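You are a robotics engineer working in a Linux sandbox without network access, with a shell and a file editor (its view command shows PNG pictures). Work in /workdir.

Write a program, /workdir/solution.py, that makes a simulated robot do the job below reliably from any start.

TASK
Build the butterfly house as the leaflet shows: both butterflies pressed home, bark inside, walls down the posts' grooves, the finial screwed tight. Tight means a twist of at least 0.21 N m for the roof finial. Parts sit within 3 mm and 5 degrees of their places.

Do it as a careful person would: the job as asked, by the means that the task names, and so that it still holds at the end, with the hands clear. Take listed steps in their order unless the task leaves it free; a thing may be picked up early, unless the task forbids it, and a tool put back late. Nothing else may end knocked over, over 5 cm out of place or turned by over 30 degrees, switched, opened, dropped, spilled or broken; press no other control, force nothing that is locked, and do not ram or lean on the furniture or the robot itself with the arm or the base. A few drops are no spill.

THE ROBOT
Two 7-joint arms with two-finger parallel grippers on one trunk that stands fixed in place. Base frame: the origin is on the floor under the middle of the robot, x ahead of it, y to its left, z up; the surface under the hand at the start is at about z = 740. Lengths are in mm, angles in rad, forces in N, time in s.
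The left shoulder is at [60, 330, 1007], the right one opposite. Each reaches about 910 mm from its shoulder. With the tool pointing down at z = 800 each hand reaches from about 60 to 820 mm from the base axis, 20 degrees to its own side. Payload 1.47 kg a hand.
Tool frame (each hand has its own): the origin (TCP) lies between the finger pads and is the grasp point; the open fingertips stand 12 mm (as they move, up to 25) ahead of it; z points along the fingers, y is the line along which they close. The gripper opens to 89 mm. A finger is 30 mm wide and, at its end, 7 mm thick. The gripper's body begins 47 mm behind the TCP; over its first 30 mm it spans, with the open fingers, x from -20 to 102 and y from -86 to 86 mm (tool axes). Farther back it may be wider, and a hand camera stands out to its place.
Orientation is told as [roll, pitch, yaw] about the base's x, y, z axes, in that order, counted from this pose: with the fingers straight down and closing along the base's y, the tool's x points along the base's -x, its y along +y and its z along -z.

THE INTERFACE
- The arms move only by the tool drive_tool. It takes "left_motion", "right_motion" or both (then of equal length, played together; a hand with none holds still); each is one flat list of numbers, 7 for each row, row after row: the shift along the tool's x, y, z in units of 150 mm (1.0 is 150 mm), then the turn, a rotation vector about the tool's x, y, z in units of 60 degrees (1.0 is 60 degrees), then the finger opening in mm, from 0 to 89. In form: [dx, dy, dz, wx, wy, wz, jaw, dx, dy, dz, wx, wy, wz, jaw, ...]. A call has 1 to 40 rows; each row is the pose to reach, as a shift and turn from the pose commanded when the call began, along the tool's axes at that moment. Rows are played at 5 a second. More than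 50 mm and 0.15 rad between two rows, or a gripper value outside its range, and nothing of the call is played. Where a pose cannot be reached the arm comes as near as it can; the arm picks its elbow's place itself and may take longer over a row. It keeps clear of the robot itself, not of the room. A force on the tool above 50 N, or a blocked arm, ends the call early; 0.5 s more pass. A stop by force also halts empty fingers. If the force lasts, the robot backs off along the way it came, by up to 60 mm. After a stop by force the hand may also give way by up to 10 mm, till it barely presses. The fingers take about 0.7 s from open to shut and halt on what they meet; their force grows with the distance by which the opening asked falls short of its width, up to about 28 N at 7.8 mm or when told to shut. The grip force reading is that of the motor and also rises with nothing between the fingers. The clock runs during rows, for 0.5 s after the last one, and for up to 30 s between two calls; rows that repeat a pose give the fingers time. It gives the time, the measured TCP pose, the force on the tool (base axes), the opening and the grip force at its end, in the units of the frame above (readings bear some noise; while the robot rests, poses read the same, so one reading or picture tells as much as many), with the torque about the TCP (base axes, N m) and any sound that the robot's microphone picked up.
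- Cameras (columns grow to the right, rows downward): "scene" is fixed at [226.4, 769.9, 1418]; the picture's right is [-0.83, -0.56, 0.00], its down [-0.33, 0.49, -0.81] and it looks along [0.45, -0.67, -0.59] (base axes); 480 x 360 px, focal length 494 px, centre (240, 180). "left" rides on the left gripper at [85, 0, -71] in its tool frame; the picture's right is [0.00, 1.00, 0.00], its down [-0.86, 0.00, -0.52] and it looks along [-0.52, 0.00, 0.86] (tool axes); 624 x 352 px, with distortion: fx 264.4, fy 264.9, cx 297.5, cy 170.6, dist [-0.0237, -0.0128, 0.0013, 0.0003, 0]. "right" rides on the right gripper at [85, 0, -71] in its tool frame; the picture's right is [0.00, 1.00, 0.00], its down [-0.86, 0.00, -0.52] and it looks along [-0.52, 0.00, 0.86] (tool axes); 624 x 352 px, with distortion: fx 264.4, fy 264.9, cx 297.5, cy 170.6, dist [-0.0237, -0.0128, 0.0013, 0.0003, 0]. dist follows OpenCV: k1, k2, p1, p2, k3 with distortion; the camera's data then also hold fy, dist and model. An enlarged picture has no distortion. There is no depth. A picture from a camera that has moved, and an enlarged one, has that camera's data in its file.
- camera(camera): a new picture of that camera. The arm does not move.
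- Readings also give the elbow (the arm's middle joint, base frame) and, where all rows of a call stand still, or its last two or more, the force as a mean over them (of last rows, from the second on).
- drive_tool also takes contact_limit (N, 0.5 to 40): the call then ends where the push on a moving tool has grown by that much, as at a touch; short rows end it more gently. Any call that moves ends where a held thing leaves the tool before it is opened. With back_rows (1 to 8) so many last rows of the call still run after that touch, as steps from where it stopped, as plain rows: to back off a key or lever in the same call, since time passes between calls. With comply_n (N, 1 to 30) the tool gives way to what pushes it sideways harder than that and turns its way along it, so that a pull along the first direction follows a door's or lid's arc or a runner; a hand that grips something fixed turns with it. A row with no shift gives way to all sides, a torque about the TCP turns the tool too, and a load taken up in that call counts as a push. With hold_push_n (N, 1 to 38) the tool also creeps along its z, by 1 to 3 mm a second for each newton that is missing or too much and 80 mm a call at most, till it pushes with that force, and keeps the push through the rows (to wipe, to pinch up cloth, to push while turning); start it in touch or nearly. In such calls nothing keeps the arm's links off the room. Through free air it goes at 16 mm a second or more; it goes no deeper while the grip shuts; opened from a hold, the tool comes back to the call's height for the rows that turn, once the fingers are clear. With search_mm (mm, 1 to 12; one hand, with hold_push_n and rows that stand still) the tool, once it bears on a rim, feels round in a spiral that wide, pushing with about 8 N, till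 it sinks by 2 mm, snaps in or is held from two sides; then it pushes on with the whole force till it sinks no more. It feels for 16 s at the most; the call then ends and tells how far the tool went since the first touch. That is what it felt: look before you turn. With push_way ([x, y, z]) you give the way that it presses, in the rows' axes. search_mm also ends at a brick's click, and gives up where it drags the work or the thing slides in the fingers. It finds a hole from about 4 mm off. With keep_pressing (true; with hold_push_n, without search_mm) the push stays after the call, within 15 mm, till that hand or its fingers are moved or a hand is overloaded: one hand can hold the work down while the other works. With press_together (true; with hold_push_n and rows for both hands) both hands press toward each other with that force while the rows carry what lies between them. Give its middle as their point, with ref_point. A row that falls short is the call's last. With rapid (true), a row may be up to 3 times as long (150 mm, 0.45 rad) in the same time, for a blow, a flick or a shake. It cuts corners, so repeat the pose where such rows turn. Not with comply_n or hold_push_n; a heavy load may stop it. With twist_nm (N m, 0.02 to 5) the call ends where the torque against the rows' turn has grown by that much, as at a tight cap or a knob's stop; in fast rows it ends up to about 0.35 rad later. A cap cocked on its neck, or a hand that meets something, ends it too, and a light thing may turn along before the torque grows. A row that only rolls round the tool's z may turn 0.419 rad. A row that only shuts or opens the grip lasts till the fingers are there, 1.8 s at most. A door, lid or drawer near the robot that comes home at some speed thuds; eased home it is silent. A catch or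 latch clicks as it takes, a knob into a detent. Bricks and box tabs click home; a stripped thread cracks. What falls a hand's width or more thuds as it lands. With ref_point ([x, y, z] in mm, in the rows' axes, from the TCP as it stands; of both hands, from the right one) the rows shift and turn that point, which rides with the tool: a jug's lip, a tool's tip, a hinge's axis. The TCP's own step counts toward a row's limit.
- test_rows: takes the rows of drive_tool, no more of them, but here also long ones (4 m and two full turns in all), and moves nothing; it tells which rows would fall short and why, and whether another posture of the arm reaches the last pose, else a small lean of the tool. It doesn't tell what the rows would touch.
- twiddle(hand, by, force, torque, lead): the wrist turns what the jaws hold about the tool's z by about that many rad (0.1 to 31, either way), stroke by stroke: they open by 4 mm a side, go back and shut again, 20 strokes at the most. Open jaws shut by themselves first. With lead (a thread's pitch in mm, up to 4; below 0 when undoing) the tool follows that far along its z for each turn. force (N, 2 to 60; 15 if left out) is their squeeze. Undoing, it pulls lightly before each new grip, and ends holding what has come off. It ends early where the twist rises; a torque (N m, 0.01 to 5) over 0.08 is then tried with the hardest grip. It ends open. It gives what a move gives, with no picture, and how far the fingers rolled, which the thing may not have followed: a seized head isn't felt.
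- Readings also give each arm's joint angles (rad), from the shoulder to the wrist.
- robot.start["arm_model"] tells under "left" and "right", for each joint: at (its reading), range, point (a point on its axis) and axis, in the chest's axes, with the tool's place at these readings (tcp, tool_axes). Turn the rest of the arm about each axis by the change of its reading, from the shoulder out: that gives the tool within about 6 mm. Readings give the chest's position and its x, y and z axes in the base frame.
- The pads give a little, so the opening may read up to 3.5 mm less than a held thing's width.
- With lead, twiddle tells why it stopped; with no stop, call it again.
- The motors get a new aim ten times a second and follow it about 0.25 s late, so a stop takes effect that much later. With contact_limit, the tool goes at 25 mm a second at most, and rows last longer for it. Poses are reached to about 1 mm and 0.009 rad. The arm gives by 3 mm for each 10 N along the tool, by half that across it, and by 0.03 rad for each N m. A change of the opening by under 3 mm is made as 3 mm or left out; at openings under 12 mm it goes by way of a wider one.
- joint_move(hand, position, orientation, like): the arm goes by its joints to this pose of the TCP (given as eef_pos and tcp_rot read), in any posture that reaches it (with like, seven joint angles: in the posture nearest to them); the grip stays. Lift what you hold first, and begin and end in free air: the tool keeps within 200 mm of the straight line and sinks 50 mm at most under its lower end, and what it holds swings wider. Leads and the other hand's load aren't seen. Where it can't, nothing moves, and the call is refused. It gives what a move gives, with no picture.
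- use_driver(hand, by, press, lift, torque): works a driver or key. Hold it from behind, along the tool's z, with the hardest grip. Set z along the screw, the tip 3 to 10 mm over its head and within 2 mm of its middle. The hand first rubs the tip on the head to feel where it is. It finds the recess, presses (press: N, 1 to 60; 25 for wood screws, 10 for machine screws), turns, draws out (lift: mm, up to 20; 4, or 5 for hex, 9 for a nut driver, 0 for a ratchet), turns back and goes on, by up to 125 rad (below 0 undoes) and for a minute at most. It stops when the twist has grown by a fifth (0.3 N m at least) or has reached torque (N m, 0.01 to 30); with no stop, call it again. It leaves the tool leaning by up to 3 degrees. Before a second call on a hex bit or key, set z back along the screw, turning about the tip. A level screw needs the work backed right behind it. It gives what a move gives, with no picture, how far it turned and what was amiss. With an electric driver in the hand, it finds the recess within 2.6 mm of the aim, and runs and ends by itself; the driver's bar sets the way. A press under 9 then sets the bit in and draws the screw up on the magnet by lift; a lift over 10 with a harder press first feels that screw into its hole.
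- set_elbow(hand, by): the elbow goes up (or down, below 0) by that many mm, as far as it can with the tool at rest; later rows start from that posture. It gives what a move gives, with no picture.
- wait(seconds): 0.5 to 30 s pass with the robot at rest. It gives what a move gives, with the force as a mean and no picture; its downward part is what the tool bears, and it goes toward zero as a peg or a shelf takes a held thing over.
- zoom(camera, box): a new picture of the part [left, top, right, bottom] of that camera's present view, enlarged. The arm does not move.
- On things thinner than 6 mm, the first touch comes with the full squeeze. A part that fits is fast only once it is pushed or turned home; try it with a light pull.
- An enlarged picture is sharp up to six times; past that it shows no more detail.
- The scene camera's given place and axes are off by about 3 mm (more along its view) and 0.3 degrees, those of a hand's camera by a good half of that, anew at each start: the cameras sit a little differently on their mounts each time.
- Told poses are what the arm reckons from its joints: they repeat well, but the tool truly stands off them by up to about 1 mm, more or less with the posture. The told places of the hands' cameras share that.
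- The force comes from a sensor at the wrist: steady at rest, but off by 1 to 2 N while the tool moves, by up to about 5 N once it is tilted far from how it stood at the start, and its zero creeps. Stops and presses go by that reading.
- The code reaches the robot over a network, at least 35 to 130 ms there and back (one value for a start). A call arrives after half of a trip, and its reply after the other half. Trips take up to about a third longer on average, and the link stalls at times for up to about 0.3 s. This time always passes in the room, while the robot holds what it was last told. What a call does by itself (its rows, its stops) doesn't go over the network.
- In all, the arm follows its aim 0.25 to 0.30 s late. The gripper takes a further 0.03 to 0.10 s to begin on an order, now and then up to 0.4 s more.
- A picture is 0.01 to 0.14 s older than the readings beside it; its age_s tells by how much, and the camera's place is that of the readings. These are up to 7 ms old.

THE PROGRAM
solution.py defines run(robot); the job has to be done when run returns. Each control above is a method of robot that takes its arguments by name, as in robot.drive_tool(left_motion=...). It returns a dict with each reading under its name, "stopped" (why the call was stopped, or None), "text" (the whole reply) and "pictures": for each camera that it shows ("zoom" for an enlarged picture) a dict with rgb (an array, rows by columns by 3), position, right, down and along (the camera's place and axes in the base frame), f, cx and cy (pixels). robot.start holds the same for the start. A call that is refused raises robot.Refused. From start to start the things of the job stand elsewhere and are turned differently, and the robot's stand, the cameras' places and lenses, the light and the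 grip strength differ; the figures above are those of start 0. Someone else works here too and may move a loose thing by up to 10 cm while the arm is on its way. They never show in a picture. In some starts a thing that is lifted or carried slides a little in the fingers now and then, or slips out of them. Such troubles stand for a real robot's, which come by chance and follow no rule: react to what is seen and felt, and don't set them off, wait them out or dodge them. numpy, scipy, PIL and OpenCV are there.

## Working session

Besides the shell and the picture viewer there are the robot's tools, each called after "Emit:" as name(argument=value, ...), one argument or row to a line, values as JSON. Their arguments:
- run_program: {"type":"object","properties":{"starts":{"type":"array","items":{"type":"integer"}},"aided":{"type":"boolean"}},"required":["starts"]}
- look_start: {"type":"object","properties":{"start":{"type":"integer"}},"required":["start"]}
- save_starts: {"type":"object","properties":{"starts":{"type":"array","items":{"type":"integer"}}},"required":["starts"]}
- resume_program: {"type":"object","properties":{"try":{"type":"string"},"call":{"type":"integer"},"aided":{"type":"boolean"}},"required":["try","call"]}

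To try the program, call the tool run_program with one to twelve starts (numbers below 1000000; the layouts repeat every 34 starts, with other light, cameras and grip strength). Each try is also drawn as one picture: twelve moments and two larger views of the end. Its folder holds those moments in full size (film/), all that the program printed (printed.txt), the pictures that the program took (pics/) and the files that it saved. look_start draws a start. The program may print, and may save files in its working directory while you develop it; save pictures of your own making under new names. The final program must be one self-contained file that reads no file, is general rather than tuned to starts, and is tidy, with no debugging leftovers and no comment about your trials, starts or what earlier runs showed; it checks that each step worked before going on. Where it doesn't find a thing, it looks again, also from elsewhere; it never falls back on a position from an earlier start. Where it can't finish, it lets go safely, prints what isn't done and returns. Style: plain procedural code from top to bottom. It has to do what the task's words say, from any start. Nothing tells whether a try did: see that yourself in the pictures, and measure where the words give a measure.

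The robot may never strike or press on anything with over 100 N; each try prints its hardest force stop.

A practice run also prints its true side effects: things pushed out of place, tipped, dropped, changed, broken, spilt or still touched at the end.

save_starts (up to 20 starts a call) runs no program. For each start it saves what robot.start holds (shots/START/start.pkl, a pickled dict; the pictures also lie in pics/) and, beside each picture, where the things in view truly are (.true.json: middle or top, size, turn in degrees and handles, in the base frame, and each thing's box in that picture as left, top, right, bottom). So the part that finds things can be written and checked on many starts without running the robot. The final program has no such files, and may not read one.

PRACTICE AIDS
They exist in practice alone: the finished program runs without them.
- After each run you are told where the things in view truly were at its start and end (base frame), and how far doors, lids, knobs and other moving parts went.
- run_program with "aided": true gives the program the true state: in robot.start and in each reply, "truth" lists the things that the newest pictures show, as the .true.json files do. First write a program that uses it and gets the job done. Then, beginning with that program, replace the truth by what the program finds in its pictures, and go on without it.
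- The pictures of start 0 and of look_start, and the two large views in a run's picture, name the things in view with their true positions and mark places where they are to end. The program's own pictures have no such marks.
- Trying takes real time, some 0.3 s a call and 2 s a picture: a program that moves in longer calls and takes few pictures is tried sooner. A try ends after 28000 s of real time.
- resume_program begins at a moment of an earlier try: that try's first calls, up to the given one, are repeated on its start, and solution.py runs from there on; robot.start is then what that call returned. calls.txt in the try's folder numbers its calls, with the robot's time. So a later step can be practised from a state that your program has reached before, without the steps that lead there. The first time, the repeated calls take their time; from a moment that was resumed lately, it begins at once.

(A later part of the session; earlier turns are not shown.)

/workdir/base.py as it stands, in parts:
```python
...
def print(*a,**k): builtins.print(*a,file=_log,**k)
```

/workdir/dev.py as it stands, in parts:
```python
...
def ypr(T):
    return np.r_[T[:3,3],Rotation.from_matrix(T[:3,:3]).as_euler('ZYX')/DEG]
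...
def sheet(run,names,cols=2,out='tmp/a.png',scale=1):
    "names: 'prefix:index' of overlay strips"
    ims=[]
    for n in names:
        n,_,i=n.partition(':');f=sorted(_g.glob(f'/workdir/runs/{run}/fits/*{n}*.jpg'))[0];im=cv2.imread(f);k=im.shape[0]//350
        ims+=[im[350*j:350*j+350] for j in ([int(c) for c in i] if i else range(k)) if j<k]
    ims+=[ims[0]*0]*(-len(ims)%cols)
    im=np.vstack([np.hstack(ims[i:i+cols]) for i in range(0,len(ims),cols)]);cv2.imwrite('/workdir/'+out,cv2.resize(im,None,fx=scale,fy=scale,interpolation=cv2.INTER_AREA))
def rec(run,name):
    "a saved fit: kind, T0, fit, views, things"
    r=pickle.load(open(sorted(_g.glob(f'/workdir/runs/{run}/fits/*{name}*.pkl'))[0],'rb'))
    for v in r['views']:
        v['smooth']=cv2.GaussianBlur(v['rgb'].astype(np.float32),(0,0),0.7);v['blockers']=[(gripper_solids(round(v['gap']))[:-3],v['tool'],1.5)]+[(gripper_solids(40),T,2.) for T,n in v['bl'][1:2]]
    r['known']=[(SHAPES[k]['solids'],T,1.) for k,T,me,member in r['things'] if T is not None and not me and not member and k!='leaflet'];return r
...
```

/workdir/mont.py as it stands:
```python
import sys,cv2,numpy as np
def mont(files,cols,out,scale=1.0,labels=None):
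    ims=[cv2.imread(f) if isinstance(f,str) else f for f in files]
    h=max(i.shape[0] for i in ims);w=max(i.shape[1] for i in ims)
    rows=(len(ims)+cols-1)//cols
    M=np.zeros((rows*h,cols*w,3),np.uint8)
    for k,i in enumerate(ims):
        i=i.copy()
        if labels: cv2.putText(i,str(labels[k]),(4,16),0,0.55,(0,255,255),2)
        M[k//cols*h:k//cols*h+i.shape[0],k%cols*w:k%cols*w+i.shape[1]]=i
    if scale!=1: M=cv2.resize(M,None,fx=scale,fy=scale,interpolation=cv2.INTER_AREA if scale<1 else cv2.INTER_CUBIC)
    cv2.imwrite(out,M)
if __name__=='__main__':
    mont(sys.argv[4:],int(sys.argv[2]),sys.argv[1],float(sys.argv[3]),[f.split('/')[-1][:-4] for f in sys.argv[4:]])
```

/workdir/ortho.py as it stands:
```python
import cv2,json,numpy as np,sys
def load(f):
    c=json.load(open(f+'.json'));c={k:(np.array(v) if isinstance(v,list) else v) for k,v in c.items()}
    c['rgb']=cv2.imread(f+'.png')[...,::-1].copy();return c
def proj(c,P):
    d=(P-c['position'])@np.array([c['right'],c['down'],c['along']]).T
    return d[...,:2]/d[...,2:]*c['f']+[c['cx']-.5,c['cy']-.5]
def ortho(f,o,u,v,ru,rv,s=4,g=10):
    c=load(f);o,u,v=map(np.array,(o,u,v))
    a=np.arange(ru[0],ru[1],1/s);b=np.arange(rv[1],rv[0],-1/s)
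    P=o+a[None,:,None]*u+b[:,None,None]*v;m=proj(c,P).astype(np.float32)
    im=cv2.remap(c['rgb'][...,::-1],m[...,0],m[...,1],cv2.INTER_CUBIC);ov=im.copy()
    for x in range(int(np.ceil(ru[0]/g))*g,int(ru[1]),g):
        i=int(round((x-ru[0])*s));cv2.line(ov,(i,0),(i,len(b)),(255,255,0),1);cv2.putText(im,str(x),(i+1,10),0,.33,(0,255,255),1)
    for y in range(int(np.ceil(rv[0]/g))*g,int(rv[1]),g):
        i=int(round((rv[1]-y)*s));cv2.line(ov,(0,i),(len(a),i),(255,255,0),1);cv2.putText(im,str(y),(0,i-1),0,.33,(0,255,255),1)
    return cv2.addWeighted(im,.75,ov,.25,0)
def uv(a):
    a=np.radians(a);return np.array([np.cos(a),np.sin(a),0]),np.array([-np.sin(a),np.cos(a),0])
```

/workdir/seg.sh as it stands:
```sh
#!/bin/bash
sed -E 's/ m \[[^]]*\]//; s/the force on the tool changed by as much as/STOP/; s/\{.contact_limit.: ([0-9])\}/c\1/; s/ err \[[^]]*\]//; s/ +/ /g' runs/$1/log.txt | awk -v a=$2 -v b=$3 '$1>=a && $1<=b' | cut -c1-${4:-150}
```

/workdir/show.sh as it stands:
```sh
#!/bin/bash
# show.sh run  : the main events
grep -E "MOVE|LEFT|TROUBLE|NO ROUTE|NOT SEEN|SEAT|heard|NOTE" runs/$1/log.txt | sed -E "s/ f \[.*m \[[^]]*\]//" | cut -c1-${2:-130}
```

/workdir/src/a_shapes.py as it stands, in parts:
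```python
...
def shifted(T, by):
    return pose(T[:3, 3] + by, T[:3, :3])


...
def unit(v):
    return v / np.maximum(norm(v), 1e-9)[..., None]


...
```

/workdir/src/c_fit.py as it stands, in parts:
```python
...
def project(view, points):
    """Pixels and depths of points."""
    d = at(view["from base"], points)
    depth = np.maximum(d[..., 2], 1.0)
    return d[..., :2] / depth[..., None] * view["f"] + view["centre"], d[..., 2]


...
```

```bash
cd /workdir; ./show.sh 015_start0; echo ------; ./show.sh 015_start3; echo; ./seg.sh 015_start3 0 400 | head -150
```

```text
   3.7 MOVE orange butterfly [('right', 60, 47.5, 'bark rack'), ('left', 20, 33.5, 'floor')]
  43.5 LEFT True [-0.5  0.3 -0.1]
  46.8 SEAT [-212.1  132.5    8.8  111.     0.1   -0.1]
  46.8 MOVE orange butterfly [('left', 0, 33.5, 'floor')]
  56.9 MOVE blue butterfly [('right', 40, 47.5, 'bark rack'), ('left', 0, 33.5, 'floor')]
 180.6 LEFT False [ 3.2 -0.  15.5]
 183.8 NOT SEEN
 183.8 SEAT [-208.3  131.8    7.7  154.9    0.1   -0.2]
 183.8 MOVE blue butterfly [('left', 0, 33.5, 'floor')]
------
   4.2 MOVE orange butterfly [('right', 40, 47.5, 'bark rack'), ('right', 0, 33.5, 'floor')]
  49.7 LEFT True [ 0.7 -0.2  0.4]
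  53.4 SEAT [-365.   -21.6   10.  -172.9    0.1   -0.8]
  53.4 MOVE orange butterfly [('right', 0, 33.5, 'floor')]
  60.7 MOVE blue butterfly [('right', 40, 47.5, 'bark rack'), ('left', 0, 33.5, 'floor')]
  94.8 LEFT True [ 0.4 -0.2  0.4]
  98.4 SEAT [-298.6  -14.3    9.8 -173.3    0.1   -0.4]
  98.4 MOVE blue butterfly [('left', 0, 33.5, 'floor')]
 139.0 LEFT False [-0.4 -0.2 10.3]
 141.3 LEFT 6 [ 0.2 -0.6  1.8]
 143.6 LEFT 10 [ 0.5 -0.7  1.8]
 145.9 LEFT 14 [ 2.4 -0.8  0.8]
 148.2 #114 drive {'hold_push_n': 18} l at [639.7 165.8 816.3] gap 33.5  {'heard': 'snap'}
 148.2 LEFT 18 [ 1.9 -0.8 -0.7]
 150.4 LEFT 22 [ 2.8 -1.5 -6.1]
 152.7 LEFT 26 [  4.1  -2.3 -16.6]
 155.0 LEFT 30 [  1.5  -1.1 -32.6]
 159.3 SEAT [  52.5 -108.1   10.5    0.1   -0.1   -0.1]

 0.8 #1 drive l at [ 465.1 276.4 1018. ] gap 88.8 f [0.0, -0.1, 0.1] 
 2.0 #2 wait {'seconds': 0.5} l at [ 465.1 276.4 1018. ] gap 88.8 f [0.0, 0.0, 0.1] 
 2.0 mount left [-0.34 1.49 2.36]
 3.0 #4 drive r at [ 448. -115.8 1053.2] gap 88.8 f [-0.1, -0.1, -0.1] 
 4.2 #5 wait {'seconds': 0.5} r at [ 448. -115.8 1053.2] gap 88.8 f [0.0, -0.1, 0.0] 
 4.2 mount right [-0.51 -0.44 -1.18]
 4.2 MOVE orange butterfly [('right', 40, 47.5, 'bark rack'), ('right', 0, 33.5, 'floor')]
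 8.0 #7 joint l at [ 446.1 368.9 1057.1] gap 88.8 f [-0.4, -0.5, -0.1] 
 10.3 #8 joint l at [ 428.1 429.3 1092.3] gap 88.8 f [-0.4, -1.4, -0.8] 
 12.5 #9 joint l at [ 419.6 490.1 1130.2] gap 88.8 f [-0.2, -1.9, -1.1] 
 13.8 #10 drive r at [ 448. -115.8 1053.2] gap 62.1 f [-0.3, -0.1, 0.1] 
 16.1 #11 joint r at [ 569.6 -294.2 815.4] gap 62.1 f [0.1, -0.1, -0.2] 
 17.3 #12 wait {'seconds': 0.5} r at [ 569.9 -293.8 816.1] gap 62.1 f [0.2, -0.1, -0.1] 
 17.3 FIT refit orange butterfly m0.70 len2124 moved 1.1 mm 1.0 deg [ 621.1 -207.3 745.8 -30.6 -0. 79.1] vs truth [-0.5 0.1 1.4]
 17.3 FIT refit orange butterfly m0.70 len2124 moved 1.1 mm 1.0 deg [ 621.1 -207.3 745.8 -30.6 -0. 79.1] vs truth [-0.5 0.1 1.3]
 18.4 #14 drive r at [ 578.5 -280. 799. ] gap 62.1 f [0.0, 0.2, 0.0] 
 20.5 #15 drive c5 r at [ 589.4 -260.3 771.7] gap 62.1 f [-0.1, -0.1, -0.4] 
 22.6 #16 drive r at [ 589.3 -260.2 771.7] gap 47.5 f [-0.2, 0.0, -0.3] 
 23.9 #17 drive r at [ 589.2 -260.2 806.6] gap 47.5 f [0.0, 0.0, -0.4] 
 25.2 #18 joint r at [ 614.1 -256.7 936.5] gap 47.5 f [0.1, 0.2, 0.0] 
 27.2 #19 joint r at [ 569.3 -196.3 874.8] gap 47.5 f [-0.2, 0.2, -0.5] 
 29.2 #20 joint r at [ 523.4 -241. 836.9] gap 47.5 f [-0.3, 0.0, -0.3] 
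 30.3 #21 wait {'seconds': 0.5} r at [ 523.6 -240.7 837.2] gap 47.5 f [-0.2, -0.1, -0.2] 
 30.3 FIT refit bark rack m0.93 len3068 moved 1.9 mm 0.3 deg [ 509.8 -154.2 739.5 -89.9 0.1 -0.2] 
 32.7 #24 joint l at [ 329.8 259.5 1120.1] gap 88.8 f [0.4, -1.5, -1.6] 
 33.8 #25 wait {'seconds': 0.5} l at [ 330.1 259.8 1120.3] gap 88.8 f [0.4, -1.5, -1.6] 
 33.8 FIT side_view bark rack m0.87 len2489 moved 0.8 mm 0.2 deg [ 509.5 -154.2 740.3 -89.8 0.2 -0.2] 
 33.8 FIT refit_held orange butterfly m0.64 len2333 moved 1.7 mm 1.9 deg [ 509.7 -239.8 771.1 -91.3 -0.5 1.4] vs truth [-0. 1.4 -0.4]
 33.8 FIT refit_held orange butterfly m0.63 len2333 moved 1.7 mm 1.9 deg [ 509.7 -239.8 771. -91.1 -0.5 1.5] vs truth [-0. 1.4 -0.4]
 35.2 #27 drive r at [ 525.9 -240.5 835.5] gap 47.5 f [-0.3, -0.2, 0.0] 
 36.3 #28 wait {'seconds': 0.5} r at [ 525.6 -240.4 835.1] gap 47.5 f [-0.5, -0.3, -0.3] 
 36.3 FIT refit bark rack m0.92 len3087 moved 0.4 mm 0.1 deg [ 509.4 -154.2 739.3 -90. 0.1 -0.2] 
 36.3 FIT side_view bark rack m0.87 len2525 moved 1.2 mm 0.3 deg [ 509.5 -154.1 740.4 -89.8 0.2 -0.2] 
 36.3 FIT refit_held orange butterfly m0.65 len2341 moved 0.5 mm 0.2 deg [ 510. -238.8 769. -90.2 0.2 0. ] vs truth [-1. 1.1 -0.5]
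 36.3 FIT refit_held orange butterfly m0.65 len2328 moved 0.5 mm 0.2 deg [ 510. -238.8 769. -90.3 0.2 0. ] vs truth [-1. 1.1 -0.5]
 38.2 #32 drive r at [ 525.3 -240.5 828.5] gap 47.5 f [-0.3, -0.2, -0.3] 
 39.3 #33 wait {'seconds': 0.5} r at [ 525.1 -240.5 828.3] gap 47.5 f [-0.4, 0.0, -0.4] 
 40.2 #34 drive r at [ 525.1 -240.7 828.3] gap 47.5 f [-0.2, -0.1, -0.2] 
 41.4 #35 wait {'seconds': 0.5} r at [ 525.1 -240.6 828.3] gap 47.5 f [-0.2, -0.1, -0.2] 
 42.2 #36 drive r at [ 525.5 -240.4 828. ] gap 47.5 f [-0.5, -0.4, -0.1] 
 43.4 #37 wait {'seconds': 0.5} r at [ 525.6 -240.6 828. ] gap 47.5 f [-0.3, -0.4, -0.1] 
 44.2 #38 drive r at [ 525.6 -240.6 827.7] gap 47.5 f [-0.6, -0.2, -0.4] 
 45.4 #39 wait {'seconds': 0.5} r at [ 525.7 -240.6 827.9] gap 47.5 f [-0.5, -0.3, -0.4] 
 47.7 #40 drive c3 r at [ 525.4 -240.7 820.3] gap 47.5 f [-0.5, -0.2, -0.3] 
 49.7 #41 drive c4 r at [ 525.7 -241. 814.6] gap 47.5 f [-0.3, -0.2, 0.3] STOP 
 49.7 LEFT True [ 0.7 -0.2 0.4]
 51.0 #42 drive r at [ 525.7 -241.1 814.6] gap 62.1 f [-0.5, -0.2, 0.1] 
 52.2 #43 drive r at [ 565.4 -240.2 859. ] gap 62.1 f [-0.6, -0.3, -0.2] 
 53.4 #44 wait {'seconds': 0.5} r at [ 565.2 -240.2 858.8] gap 62.1 f [-0.7, -0.5, -0.3] 
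 53.4 FIT refit orange butterfly m0.67 len1959 moved 2.9 mm 1.3 deg [ 511.5 -239.9 750. -88.9 0.1 -0.8] vs truth [1.9 1.1 1.5]
 53.4 FIT refit orange butterfly m0.67 len1960 moved 3.1 mm 1.3 deg [ 511.6 -239.9 750.1 -88.9 0.1 -0.8] vs truth [2.1 1.1 1.5]
 53.4 SEAT [-365. -21.6 10. -172.9 0.1 -0.8]
 53.4 MOVE orange butterfly [('right', 0, 33.5, 'floor')]
 55.5 #46 joint l at [ 419.9 491.4 1129.5] gap 88.8 f [0.4, -1.2, -1.6] 
 57.0 #47 drive r at [ 565.1 -240.2 859.5] gap 48.1 f [-0.5, -0.4, -0.1] 
 59.6 #48 joint r at [ 513.9 -239.7 874.8] gap 48.1 f [0.0, 0.0, 0.2] 
 60.7 #49 wait {'seconds': 0.5} r at [ 514.1 -239.9 874.6] gap 48.1 f [-0.2, -0.1, 0.1] 
 60.7 FIT refit orange butterfly m0.48 len2352 moved 2.9 mm 0.7 deg [ 509.4 -239.3 751.8 -89. -0.4 -0.4] vs truth [-0.5 1.9 3.3]
 60.7 FIT refit orange butterfly m0.48 len2346 moved 2.9 mm 0.7 deg [ 509.4 -239.3 751.8 -89. -0.4 -0.4] vs truth [-0.5 1.9 3.3]
 60.7 MOVE blue butterfly [('right', 40, 47.5, 'bark rack'), ('left', 0, 33.5, 'floor')]
 63.5 #51 joint l at [ 420.1 490.2 1130. ] gap 88.8 f [0.3, -1.7, -1.5] 
 64.5 #52 drive r at [ 514.1 -239.8 874.6] gap 62.1 f [-0.4, -0.2, 0.1] 
 66.8 #53 joint r at [ 728. -388.9 815.8] gap 62.1 f [0.0, 0.1, 0.3] 
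 67.9 #54 wait {'seconds': 0.5} r at [ 727.9 -388.4 815.9] gap 62.1 f [-0.1, -0.1, -0.1] 
 67.9 FIT refit blue butterfly m0.79 len2135 moved 1.4 mm 0.7 deg [ 804.7 -322.3 745.4 -49.7 0. 79.4] vs truth [-0.2 1.2 0.8]
 69.2 #56 drive r at [ 739.8 -377.1 797.9] gap 62.1 f [-0.1, 0.1, 0.1] 
 71.3 #57 drive c5 r at [ 757.6 -362.2 771. ] gap 62.1 f [-0.1, -0.3, -0.2] 
 73.1 #58 drive r at [ 757.5 -362.4 771. ] gap 47.5 f [-0.4, 0.0, 0.1] 
 74.6 #59 drive r at [ 756.9 -362.7 805.6] gap 47.5 f [0.0, 0.0, -0.3] 
 76.7 #60 joint r at [ 737.2 -362. 941. ] gap 47.5 f [-0.1, -0.1, 0.1] 
 78.5 #61 joint r at [ 641.9 -199.2 865.6] gap 47.5 f [0.3, 0.7, 0.1] 
 81.2 #62 joint r at [ 523.4 -171.9 836.9] gap 47.5 f [-0.3, 0.0, -0.2] 
 82.3 #63 wait {'seconds': 0.5} r at [ 523.3 -171.9 836.8] gap 47.5 f [-0.4, 0.1, -0.4] 
 82.3 FIT refit bark rack m0.89 len4618 moved 0.7 mm 0.0 deg [ 509.7 -154.8 739.5 -90. 0.2 -0.2] 
 84.6 #66 joint l at [ 329.7 260.5 1119.8] gap 88.8 f [0.6, -1.4, -1.2] 
 85.8 #67 wait {'seconds': 0.5} l at [ 330.1 260.7 1120.1] gap 88.8 f [0.9, -1.3, -1.2] 
 85.8 FIT side_view bark rack m0.87 len2887 moved 0.9 mm 0.2 deg [ 509.2 -154.8 740.2 -89.8 0.2 -0.2] 
 85.8 FIT refit_held blue butterfly m0.65 len2283 moved 0.9 mm 0.7 deg [ 509.1 -170.6 771.6 -90.3 0.1 0.3] vs truth [-0. 1.4 0.1]
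 85.8 FIT refit_held blue butterfly m0.65 len2299 moved 0.8 mm 0.8 deg [ 509.2 -170.6 771.5 -89.7 0.2 0.5] vs truth [-0. 1.3 0. ]
 87.3 #69 drive r at [ 525. -174.9 827.8] gap 47.5 f [-0.6, -0.3, -0.1] 
 88.5 #70 wait {'seconds': 0.5} r at [ 524.9 -174.8 827.9] gap 47.5 f [-0.5, -0.2, -0.2] 
 89.3 #71 drive r at [ 524.4 -173.7 826.9] gap 47.5 f [-0.6, -0.3, 0.0] 
 90.5 #72 wait {'seconds': 0.5} r at [ 524.5 -173.9 826.9] gap 47.5 f [-0.6, -0.4, 0.0] 
 92.8 #73 drive c3 r at [ 524.7 -174.2 819.6] gap 47.5 f [-0.5, 0.1, -0.2] 
 94.8 #74 drive c4 r at [ 524.8 -174. 814. ] gap 47.5 f [-0.3, 0.0, 0.4] STOP 
 94.8 LEFT True [ 0.4 -0.2 0.4]
 95.9 #75 drive r at [ 523.9 -174.4 814.1] gap 62.1 f [-0.4, -0.1, -0.1] 
 97.3 #76 drive r at [ 562.5 -174.5 859.6] gap 62.1 f [-0.5, -0.2, -0.5] 
 98.4 #77 wait {'seconds': 0.5} r at [ 562.6 -174.4 859.5] gap 62.1 f [-0.5, -0.3, -0.2] 
 98.4 FIT refit blue butterfly m0.78 len1964 moved 1.9 mm 0.8 deg [ 511.2 -173. 749.8 -89.3 0.1 -0.4] vs truth [2.4 1. 1.3]
 98.4 SEAT [-298.6 -14.3 9.8 -173.3 0.1 -0.4]
 98.4 MOVE blue butterfly [('left', 0, 33.5, 'floor')]
 101.0 #79 joint r at [ 419.6 -490.1 1130.3] gap 62.1 f [-0.2, -0.1, 0.0] 
 102.9 #80 drive l at [ 330.1 260.8 1120.1] gap 48.1 f [0.5, -1.2, -1.4] 
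 105.4 #81 joint l at [ 466.4 107.2 1092.9] gap 48.1 f [0.2, -0.3, -0.2] 
 107.7 #82 joint l at [ 471.1 -157. 938.9] gap 48.1 f [0.1, 0.0, 0.1] 
 108.8 #83 joint l at [ 513. -173.2 874.9] gap 48.1 f [0.1, -0.4, 0.0] 
 109.9 #84 wait {'seconds': 0.5} l at [ 513. -172.8 874.9] gap 48.1 f [0.5, -0.3, 0.4] 
 109.9 FIT refit blue butterfly m0.69 len2344 moved 1.8 mm 0.5 deg [ 510. -174.3 750.3 -89.3 -0.2 0. ] vs truth [ 1. -0.2 1.8]
 109.9 FIT refit blue butterfly m0.69 len2344 moved 1.8 mm 0.5 deg [ 510. -174.3 750.3 -89.3 -0.2 0. ] vs truth [ 1. -0.2 1.8]
 111.4 #86 drive l at [ 510.5 -173.8 849.5] gap 48.1 f [0.2, -0.3, -0.2] 
 113.5 #87 drive c5 l at [ 510.8 -174.1 815.1] gap 48.1 f [0.1, 0.0, 0.2] 
 115.1 #88 drive l at [ 511. -174. 815.1] gap 33.5 f [0.1, -0.1, 0.2] 
 116.4 #89 drive l at [ 511. -174.4 849.9] gap 33.5 f [0.4, 0.0, -0.2] 
 118.7 #90 joint l at [ 511.6 -155.7 1008.9] gap 33.5 f [0.5, 0.0, 0.0] 
 121.7 #91 joint l at [608.3 -24.4 922.5] gap 33.5 f [0.4, -0.4, -0.2] 
 123.9 #92 joint l at [639.7 165.5 836.8] gap 33.5 f [0.4, -0.3, 0.2] 
 125.1 #93 wait {'seconds': 0.5} l at [639.9 165.7 836.7] gap 33.5 f [0.3, -0.2, 0.1] 
 125.1 FIT refit floor m0.98 len3255 moved 0.8 mm 0.1 deg [528. 124.7 739.8 84. -0. 0.1] vs truth [-0. -0.7 -0.3]
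 125.1 FIT side_view floor m0.95 len1926 moved 1.9 mm 0.2 deg [527.1 126.2 739.1 84.1 0.1 -0. ] vs truth [-1.1 1. -0.9]
 125.1 FIT refit_held blue butterfly m0.42 len2848 moved 3.3 mm 2.0 deg [640.1 168.3 770.3 83.8 -1.3 1.5] vs truth [0.8 2.8 1.9]
 125.1 FIT refit_held blue butterfly m0.65 len2784 moved 4.5 mm 3.4 deg [638.3 164.6 768.3 84.3 0.3 3.4] vs truth [ 0.1 -0.2 -0.1]
 126.9 #97 drive l at [639. 166.4 838.5] gap 33.5 f [0.3, -0.5, 0.2] 
 128.1 #98 wait {'seconds': 0.5} l at [639. 166. 838.4] gap 33.5 f [0.7, -0.1, -0.1] 
 128.1 FIT refit floor m0.97 len3334 moved 0.2 mm 0.0 deg [527.8 124.8 739.8 84. -0. 0.1] vs truth [-0.2 -0.7 -0.2]
 128.1 FIT side_view floor m0.95 len1827 moved 1.8 mm 0.2 deg [527. 126.2 739.1 84.2 0.1 -0. ] vs truth [-1.2 1. -0.9]
 128.1 FIT refit_held blue butterfly m0.66 len2887 moved 0.6 mm 0.3 deg [641.1 165.3 770. 84.2 -0.3 0.2] vs truth [0.2 0.3 0.5]
 128.1 FIT refit_held blue butterfly m0.66 len2887 moved 0.6 mm 0.3 deg [641.1 165.3 770. 84.2 -0.3 0.2] vs truth [0.2 0.3 0.5]
 129.8 #102 drive l at [637.4 166.4 831.4] gap 33.5 f [0.6, -0.1, -0.4] 
 130.9 #103 wait {'seconds': 0.5} l at [637.5 166.7 831.4] gap 33.5 f [0.7, -0.1, -0.4] 
 131.8 #104 drive l at [639.1 166. 830.3] gap 33.5 f [0.6, -0.3, -0.2] 
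 133.0 #105 wait {'seconds': 0.5} l at [639. 166. 830.2] gap 33.5 f [0.5, -0.4, -0.2] 
 133.8 #106 drive l at [638.7 167.3 831.5] gap 33.5 f [0.7, -0.4, -0.4] 
 135.0 #107 wait {'seconds': 0.5} l at [638.6 167.1 831.4] gap 33.5 f [0.8, -0.4, -0.4] 
 135.9 #108 drive l at [637.8 165.6 831. ] gap 33.5 f [0.7, -0.2, -0.2] 
 137.0 #109 wait {'seconds': 0.5} l at [637.8 165.7 831.1] gap 33.5 f [0.7, -0.4, -0.1] 
 139.0 #110 drive c3 l at [638. 166.2 827.4] gap 33.5 f [0.9, 0.3, 0.0] STOP 
 139.0 LEFT False [-0.4 -0.2 10.3]
 141.3 #111 drive {'hold_push_n': 6} l at [638.6 165.8 818.9] gap 33.5 f [-2.8, 0.5, 7.2] 
 141.3 LEFT 6 [ 0.2 -0.6 1.8]
 143.6 #112 drive {'hold_push_n': 10} l at [638.9 165.7 818.9] gap 33.5 f [-3.8, 1.0, 9.9] 
 143.6 LEFT 10 [ 0.5 -0.7 1.8]
 145.9 #113 drive {'hold_push_n': 14} l at [640.2 165.7 817.8] gap 33.5 f [-3.3, 1.2, 14.1] 
 145.9 LEFT 14 [ 2.4 -0.8 0.8]
 148.2 #114 drive {'hold_push_n': 18} l at [639.7 165.8 816.3] gap 33.5 f [-7.6, 1.7, 18.1] {'heard': 'snap'}
 148.2 LEFT 18 [ 1.9 -0.8 -0.7]
 150.4 #115 drive {'hold_push_n': 22} l at [640.3 165.3 810.9] gap 33.5 f [-6.5, 1.6, 19.0] 
 150.4 LEFT 22 [ 2.8 -1.5 -6.1]
 152.7 #116 drive {'hold_push_n': 26} l at [641.1 164.6 800.4] gap 33.2 f [-5.1, 0.9, 20.8] 
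 152.7 LEFT 26 [ 4.1 -2.3 -16.6]
 155.0 #117 drive {'hold_push_n': 30} l at [640.3 165.3 784.5] gap 31.3 f [-10.4, 2.9, 30.9] 
 155.0 LEFT 30 [ 1.5 -1.1 -32.6]
 156.9 #118 drive l at [640.4 165.4 784.5] gap 47.5 f [0.7, 0.0, 0.9] 
 158.2 #119 drive l at [633.6 166.7 824.2] gap 47.5 f [0.8, -0.1, -0.6] 
 159.3 #120 wait {'seconds': 0.5} l at [633.9 166.6 824.4] gap 47.5 f [0.9, -0.1, -0.3] 
 159.3 FIT refit blue butterfly m0.73 len2245 moved 1.6 mm 0.2 deg [640.8 165.8 750.1 84.1 -0.2 0. ] vs truth [-0.2 0.9 0.6]
 159.3 FIT refit blue butterfly m0.73 len2245 moved 1.6 mm 0.2 deg [640.8 165.8 750.2 84.1 -0.2 0. ] vs truth [-0.2 0.9 0.7]
 159.3 SEAT [ 52.5 -108.1 10.5 0.1 -0.1 -0.1]
```

```bash
cd /workdir; ls runs/015_start3/fits runs/015_start0/fits | grep jpg | grep -i butter; cat t8.py t11.py; python3 -c "
from dev import *
sheet('015_start3',['0050_refit_orange:0','0085_refit_blue:0','0045_refit_orange:0','0121_refit_blue:0'])"
```

```text
0014_refit_orangebutterfly.jpg
0026_refit_held_orangebutterfly.jpg
0040_refit_orangebutterfly.jpg
0047_refit_orangebutterfly.jpg
0053_refit_bluebutterfly.jpg
0066_refit_held_bluebutterfly.jpg
0071_refit_held_bluebutterfly.jpg
0172_refit_bluebutterfly.jpg
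0178_refit_bluebutterfly.jpg
0013_refit_orangebutterfly.jpg
0026_refit_held_orangebutterfly.jpg
0031_refit_held_orangebutterfly.jpg
0045_refit_orangebutterfly.jpg
0050_refit_orangebutterfly.jpg
0055_refit_bluebutterfly.jpg
0068_refit_held_bluebutterfly.jpg
0078_refit_bluebutterfly.jpg
0085_refit_bluebutterfly.jpg
0096_refit_held_bluebutterfly.jpg
0101_refit_held_bluebutterfly.jpg
0121_refit_bluebutterfly.jpg
"fit model dimensions"
import dev
from dev import *
def sets_for(kind):
    out=[]
    for s in SURV:
        vs,tr=tiles_of(s);R=true_racks(tr);al=tr+list(R.items())
        for k,T in al:
            if k!=kind: continue
            bl=[(SHAPES[j]['solids'],U,2.0) for j,U in al if U is not T and not(kind.endswith('rack') and (j==kind[:4] or kind[:4] in j))]
            c=at(T,SHAPES[kind]['corners'])
            v=[v for h in HANDS for v in vs[h] if v['tag']=='tile' and in_picture(v,project(v,at(T,SHAPES[kind]['skin'][::20]))[0],5).mean()>.15]
            if v: out.append([T,v,bl])
    return out
def optimise(make,p,sets,first=doubt(3,.2,2,.6),steps=(1,.5,.25),errs=doubt(1.5,.15,.7,.5)):
    m=make(**p)
    for s in sets:
        f=fit_edges(m,s[0],first,s[1],s[2],searches=2);s[0]=f['pose'].copy();s.append(f['match'])
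    print([round(s[-1],2) for s in sets]);med=np.median([s[-1] for s in sets]);sets=[s for s in sets if s[-1]>.8*med]
    def val(p):
        m=make(**p);F=[fit_edges(m,s[0],errs,s[1],s[2],searches=0) for s in sets];return sum(f['match']*f['length'] for f in F)/sum(f['length'] for f in F),F
    best,F=val(p)
    for st in steps:
        for k in p:
            for sg in (1,-1):
                ok=False
                while True:
                    q=dict(p);q[k]=round(q[k]+sg*st,2);v,G=val(q)
                    if v>best+.0007: best,p,F,ok=v,q,G,True
                    else: break
                if ok: break
            for s,f in zip(sets,F): s[0]=f['pose']
        best,F=val(p);print(round(best,3),p,'z',np.round([f['pose'][2,3] for f in F],1),flush=True)
    return p,sets
if __name__=='__main__':
  w=sys.argv[1]
  if w=='bark':
    def make(L,W,H,b0,b1,s0,s1,r,zb):
        return merged([(rack_shape(L,W,H,[slot(x,0,11.5,41.5,(8,H)) for x in (b0,b1)]+[lathe([(6,r),(H,r)],centre=(x,0)) for x in (s0,s1)]),np.eye(4))]+[(SHAPES['bark'],yawed(90,(x,0,zb))) for x in (b0,b1)])
    optimise(make,dict(L=230,W=70,H=18,b0=-90,b1=-40,s0=18,s1=85,r=4.7,zb=8),sets_for('bark rack'))
  if w=='post':
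    def make(L,W,H):
        return rack_shape(L,W,H,[])
    S=sets_for('post rack')
    for s in S: s[2]=s[2]+[(SHAPES['post']['solids'],s[0]@pose((x,0,9)),2.) for x in POST_SEATS]
    optimise(make,dict(L=200,W=56,H=20),S)
    S=sets_for('wall rack')
    for s in S: s[2]=s[2]+[(SHAPES['back wall']['solids'],s[0]@pose((x,y,6)),4.) for x,y in WALL_SEATS]
    p,S2=optimise(make,dict(L=210,W=140,H=20),S)
    for s in SURV:
        tr=tiles_of(s)[1];W=[T for k,T in tr if 'wall' in k]
        for x in S2:
            if norm(x[0][:3,3]-true_racks(tr)['wall rack'][:3,3])<6: print(s,[(inv(x[0])@T)[:3,3].round(1).tolist() for T in W],[round(ypr(inv(x[0])@T)[5],1) for T in W])
from t8 import *
w=sys.argv[1]
names={'blue':['014_start3/0117','014_start3/0111','014_start3/0087','013_start0/0071','014_start0/0087','014_start3/0102_refit_held','014_start3/0134_refit_held','014_start0/0098_refit_held'],
'orange':['013_start0/0037','014_start3/0041','013_start0/0053_refit_held','014_start0/0055_refit_held','014_start3/0057_refit_held','014_start3/0052_refit_held']}[w]
S=[]
for n in names:
    r=rec(*n.split('/'));T=r['fit']['pose'];S.append([T,[shrink(v,at(T,(0,0,30))) for v in r['views'][:1]+r['views'][2:]],r['known']])
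    if n[-4:] in('0117','0111'): S[-1][0]=pose((509.9,-173,749),T[:3,:3])
F={'blue':[(20,1.8),(23.8,6.8),(23.1,13.2),(17.8,17.2),(9,16.3),(4,11.5)],'orange':[(19,2.5),(22.3,6.8),(24,15),(21.7,19),(12,16.5),(4.5,10.5)]}[w]
Hd=[(16,0),(19.8,-4.5),(19.3,-11),(13.5,-15.8),(6,-14.2),(2.3,-8)]
p=dict(z0=49.6,th=3,sl=5,by=11.3,b0=39,b1=51,c1=15,rc=6.5,rs=3.8,r0=2.4,p0=1.5,c0=11)
for i,(x,y) in enumerate(F+Hd): p['x%d'%i]=x;p['y%d'%i]=y
def make(z0,th,sl,by,b0,b1,c1,rc,rs,r0,p0,c0,**k):
    P=[(k['x%d'%i],k['y%d'%i]) for i in range(12)]
    wings=[solid([(side*x,y,z+sl/20*x) for x,y in [(1.5,0)]+o for z in (z0,z0+th)],'orange') for o in(P[:6],P[6:]) for side in(-1,1)]
    return shape([lathe([(0,r0),(p0,4),(c0,4)],'pine'),lathe([(c0,rc),(c1,rc)],'green'),lathe([(c1,rs),(b0,rs)],'green'),box((-7,7),(-by,by),(b0,b1),'black')]+wings,step=.6)
p,S=optimise(make,p,S,doubt(1.5,1,1,1),(.5,.25),doubt(1,.7,.7,1))
for s in S: print(ypr(s[0]))
pickle.dump((p,[s[0] for s in S]),open(f'tmp/{w}.pkl','wb'))
```

View /workdir/tmp/a.png

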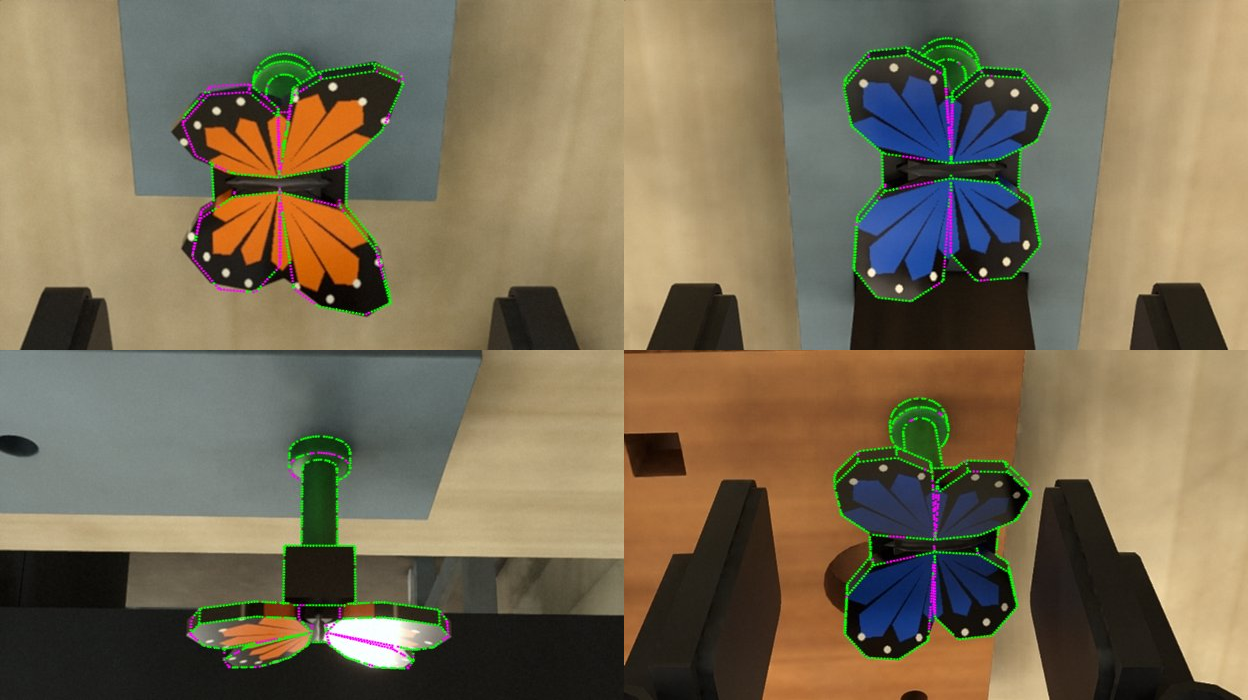

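```bash
cd /workdir; cat > t12.py <<'E'
from dev import *
ims=[]
for run,name,k in (('015_start3','0050_refit_orange','o'),('015_start0','0047_refit_orange','o')):
    r=rec(run,name);v=r['views'][0];T=r['fit']['pose'].copy()
    # slide along the line of sight to the seated height
    c=at(T,(0,0,54));d=unit(c-v['eye']);T=shifted(T,d*((749-T[2,3])/d[2]));print(ypr(T))
    s=12;a=np.arange(-27,27,1/s);b=np.arange(24,-22,-1/s);A,B=np.meshgrid(a,b)
    P=at(T,np.stack([A,B,52.8+.25*abs(A)],-1));px=project(v,P)[0].astype(np.float32)
    im=cv2.remap(v['rgb'][...,::-1],px,None,cv2.INTER_CUBIC);im=(255*(im/255.)**.6).astype(np.uint8)
    for x in range(-25,27,5):
        i=int((x+27)*s);cv2.line(im,(i,0),(i,len(b)),(255,255,0),1);cv2.putText(im,str(x),(i+1,10),0,.4,(0,0,255),1)
    for y in range(-20,24,5):
        i=int((24-y)*s);cv2.line(im,(0,i),(len(a),i),(255,255,0),1);cv2.putText(im,str(y),(0,i-1),0,.4,(0,0,255),1)
    ims.append(im)
cv2.imwrite('tmp/a.png',np.hstack(ims))
E
python3 t12.py
```

```text
[ 509.26 -241.02  749.    -89.01   -0.35   -0.37]
[ 510.29 -174.99  749.   -132.52    0.36    1.36]
```

View /workdir/tmp/a.png

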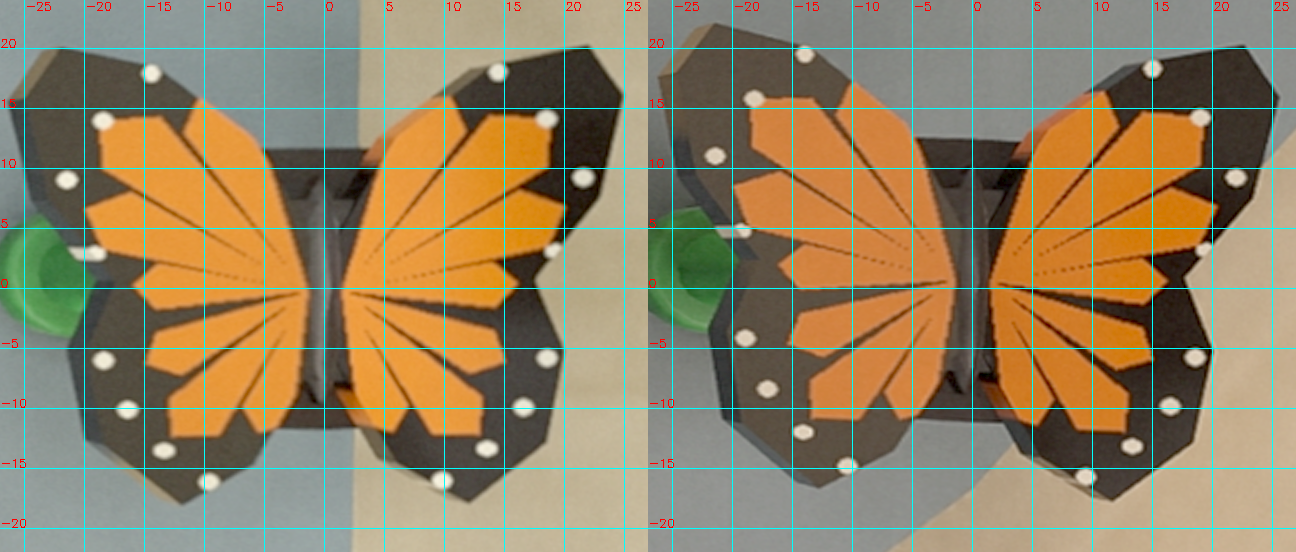

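```bash
cd /workdir; sed -i "s/(('015_start3','0050_refit_orange','o'),('015_start0','0047_refit_orange','o'))/(('015_start3','0085_refit_blue','o'),)/" t12.py; python3 t12.py
```

```text
[ 509.96 -173.54  749.    -89.31   -0.22    0.03]
```

View /workdir/tmp/a.png

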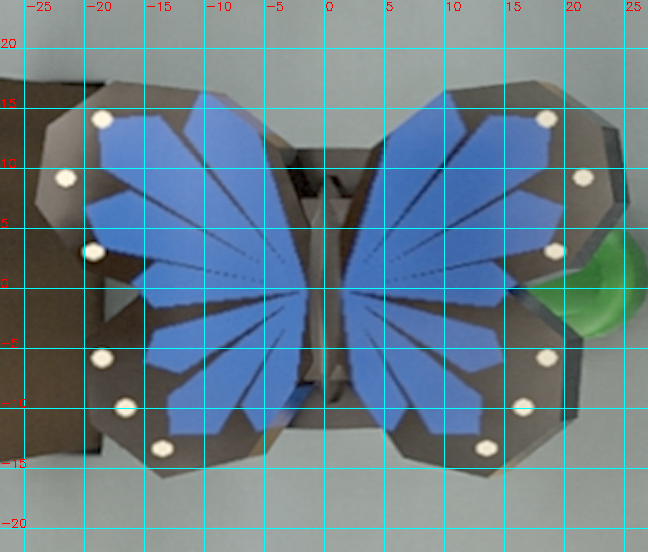

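```bash
cd /workdir; cat t6.py; cat mock.py smoke.py; cat lay.py | head -40
```

```text
import dev
from dev import *
from truths import truth
for s in map(int,sys.argv[1:]) if sys.argv[1:] else range(34):
    world(truth(s));fl=things_of('floor')[0];out=[];t0=time.time()
    for step in STEPS:
        todo=list(step)
        while todo:
            best=None
            for seat in todo:
                for t in things_of(seat[0]):
                    if not t['done']:
                        r=route(t,goal_for(seat,fl))
                        if r and (best is None or len(r)<len(best[0])): best=(r,seat,t)
                    if best and len(best[0])==1: break
                if best and len(best[0])==1: break
            if best is None:
                seat=todo[0];t=[t for t in things_of(seat[0]) if not t['done']][0];g=goal_for(seat,fl);route(t,g)
                out.append(seat[0][:4].upper()+'!'+('g' if not any(g['ways'].values()) else 's'))
            else:
                r,seat,t=best;out.append(seat[0][:2]+':'+'>'.join(a['hand'][0]+str(a['grasp']['lean']) for a,b in r))
            todo=[x for x in todo if x is not seat];seat_in(t,fl,fl['pose']@seat[1]);t['done']=True
    print(s,'%.0fs'%(time.time()-t0),ypr(fl['pose'])[[0,1,3]].round().astype(int),' '.join(out),flush=True)
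"kinematic stand-in for smoke tests"
import pickle,sys,runpy,os
import dev as D
import numpy as np
from scipy.spatial.transform import Rotation
class Robot:
    class Refused(Exception): pass
    def __init__(s,n=0):
        s.start=pickle.load(open(f'/workdir/shots/{n}/start.pkl','rb'));s.r=dict(s.start);s.q={h:np.array(s.start[h+'_joint angles']) for h in D.HANDS}
    def out(s,**k):
        for h in D.HANDS:
            T=D.forward(h,s.q[h])[7];s.r[h+'_eef_pos']=T[:3,3].tolist();s.r[h+'_tcp_rot']=Rotation.from_matrix(T[:3,:3]@D.DOWN).as_euler('xyz').tolist();s.r[h+'_joint angles']=s.q[h].tolist()
        return dict(s.r,**k)
    def joint_move(s,hand,position,orientation,like):
        s.r['t']+=.7+np.abs(s.q[hand]-like).max();s.q[hand]=np.array(like);return s.out()
    def wait(s,seconds):
        s.r['t']+=seconds;return s.out()
    def drive_tool(s,**k):
        for h in D.HANDS:
            if h+'_motion' in k:
                rows=np.reshape(k[h+'_motion'],(-1,7));T0=D.forward(h,s.q[h])[7];assert len(rows)<=40
                for r in rows:
                    s.q[h]=D.follow(h,s.q[h][None],T0@D.pose(r[:3]*150,D.rot(r[3:6]*60*D.DEG)))[0];s.r[h+'_finger_gap']=r[6] or D.NOW.get('w',0);s.r['t']+=.2
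                assert np.isfinite(s.q[h]).all()
        return s.out()
    def zoom(s,camera,box):
        T=D.forward(camera,s.q[camera])[7]@D.CAMERA;k=624/(box[2]-box[0])
        return s.out(pictures=dict(zoom=dict(rgb=np.full((350,624,3),128,np.uint8),position=T[:3,3],right=T[:3,0],down=T[:3,1],along=T[:3,2],f=264.4*k,cx=(297.5-box[0])*k,cy=(170.6-box[1])*k)))
class SurveyRobot(Robot):
    "zooms are made from the saved tiles (first station only)"
    def __init__(s,n):
        super().__init__(n);s.vs=D.survey_data(n)[0];s.zooms=0
        for h in D.HANDS: s.r[h+'_finger_gap']=[v for v in s.vs if v['hand']==h][0]['gap']
    def out(s,**k):
        r=super().out(**k)
        for h in D.HANDS:
            T=[v for v in s.vs if v['hand']==h][0]['tool']
            if D.norm(T[:3,3]-r[h+'_eef_pos'])<4: r[h+'_eef_pos']=T[:3,3].tolist();r[h+'_tcp_rot']=Rotation.from_matrix(T[:3,:3]@D.DOWN).as_euler('xyz').tolist()
        return r
    def zoom(s,camera,box):
        s.zooms+=1;vs=[v for v in s.vs if v['hand']==camera and v['tag']!='park'];C=D.inv(vs[0]['from base'])
        if D.norm(D.forward(camera,s.q[camera])[7][:3,3]-vs[0]['tool'][:3,3])>4: return super().zoom(camera,box)
        if tuple(box)==(130,200,470,352):
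            v=vs[-1];return s.out(pictures=dict(zoom=dict(rgb=v['rgb'],position=C[:3,3],right=C[:3,0],down=C[:3,1],along=C[:3,2],f=v['f'],cx=v['centre'][0]+.5,cy=v['centre'][1]+.5)))
        c=(np.reshape(box,(2,2))-(297.5,170.6))/264.4;u=c.copy()
        for _ in range(8): r2=(u**2).sum(1,keepdims=True);u=c/(1-.0237*r2-.0128*r2**2)
        f=min(624/(u[1,0]-u[0,0]),350/(u[1,1]-u[0,1]));cc=np.array([312,175])-u.mean(0)*f
        xy=(np.stack(np.meshgrid(np.arange(624)+.5,np.arange(350)+.5),-1)-cc)/f;im=np.zeros((350,624,3),np.uint8)
        for v in sorted(vs,key=lambda v:v['f']):
            px=xy*v['f']+v['centre'];ok=D.in_picture(v,px);src=v['rgb'] if v['f']<1.5*f else D.cv2.GaussianBlur(v['rgb'],(0,0),.6*v['f']/f)
            im[ok]=D.cv2.remap(src,px.astype(np.float32),None,D.cv2.INTER_CUBIC)[ok]
        return s.out(pictures=dict(zoom=dict(rgb=im,position=C[:3,3],right=C[:3,0],down=C[:3,1],along=C[:3,2],f=f,cx=cc[0],cy=cc[1])))
if __name__=='__main__':
    os.chdir('/workdir/tmp')
    for n in sys.argv[1:] or [0]: runpy.run_path('/workdir/solution.py')['run'](Robot(int(n)))
"runs solution.py against the kinematic stand-in with fits that always agree"
import dev,mock,os,sys,runpy,numpy as np
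dev.fit_edges=lambda m,T0,e,v,b,about=None,searches=1: dict(pose=T0,match=.9,errors=e,about=T0[:3,3],length=999)
dev.holds=lambda h,w: dev.NOW['gap'][h]==0
dev.draw=lambda *a,**k: np.zeros((4,4,3),np.uint8)
os.chdir('/workdir/tmp')
for n in sys.argv[1:] or ['0']:
    os.environ['START']=n;runpy.run_path('/workdir/solution.py')['run'](mock.Robot(int(n)))
import cv2,numpy as np
from truths import truth
from mont import mont
ims=[]
S=0.33
def px(p): return (int((560-p[1])*S),int((950-p[0])*S))
def rect(im,c,sz,yaw,col):
    a=np.radians(yaw);u=np.array([np.cos(a),np.sin(a)]);v=np.array([-u[1],u[0]])
    P=[px(np.array(c[:2])+u*sz[0]/2*i+v*sz[1]/2*j) for i,j in((1,1),(1,-1),(-1,-1),(-1,1))]
    cv2.polylines(im,[np.array(P)],True,col,1)
    return u,v
for s in range(34):
    im=np.full((200,380,3),255,np.uint8)
    for sh in(330,-330): cv2.circle(im,px((60,sh)),int(660*S),(200,200,200),1)
    T=truth(s)
    for t in T:
        col={'floor':(0,100,200),'roof':(0,0,255),'finial':(0,0,0),'cup':(0,140,255),'butterfly':(0,180,0),'strip':(0,50,100),'wall':(180,160,0),'post':(100,100,100)}[t['name'].split()[-1]]
        u,v=rect(im,t['centre'],t['size'],t['yaw'],col)
        if 'floor' in t['name']: cv2.circle(im,px(np.array(t['centre'][:2])+v*27),2,col,-1)
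    g=(150,120,100)
    P=[t for t in T if 'post' in t['name']]; rect(im,np.mean([t['centre'] for t in P],0),(205,55),P[0]['yaw'],g)
    P=[t for t in T if 'wall' in t['name']]; rect(im,np.mean([t['centre'] for t in P],0),(208,135),P[0]['yaw'],g)
    P=[t for t in T if 'bark' in t['name']]; a,b=np.array(P[0]['centre']),np.array(P[1]['centre']); rect(im,a+(b-a)*1.7,(230,64),P[0]['yaw'],g)
    cv2.rectangle(im,(0,0),(379,199),(0,0,0),1);cv2.putText(im,str(s),(4,16),0,.5,(0,0,0),1)
    ims.append(im)
mont(ims,5,'tmp/a.png')
```

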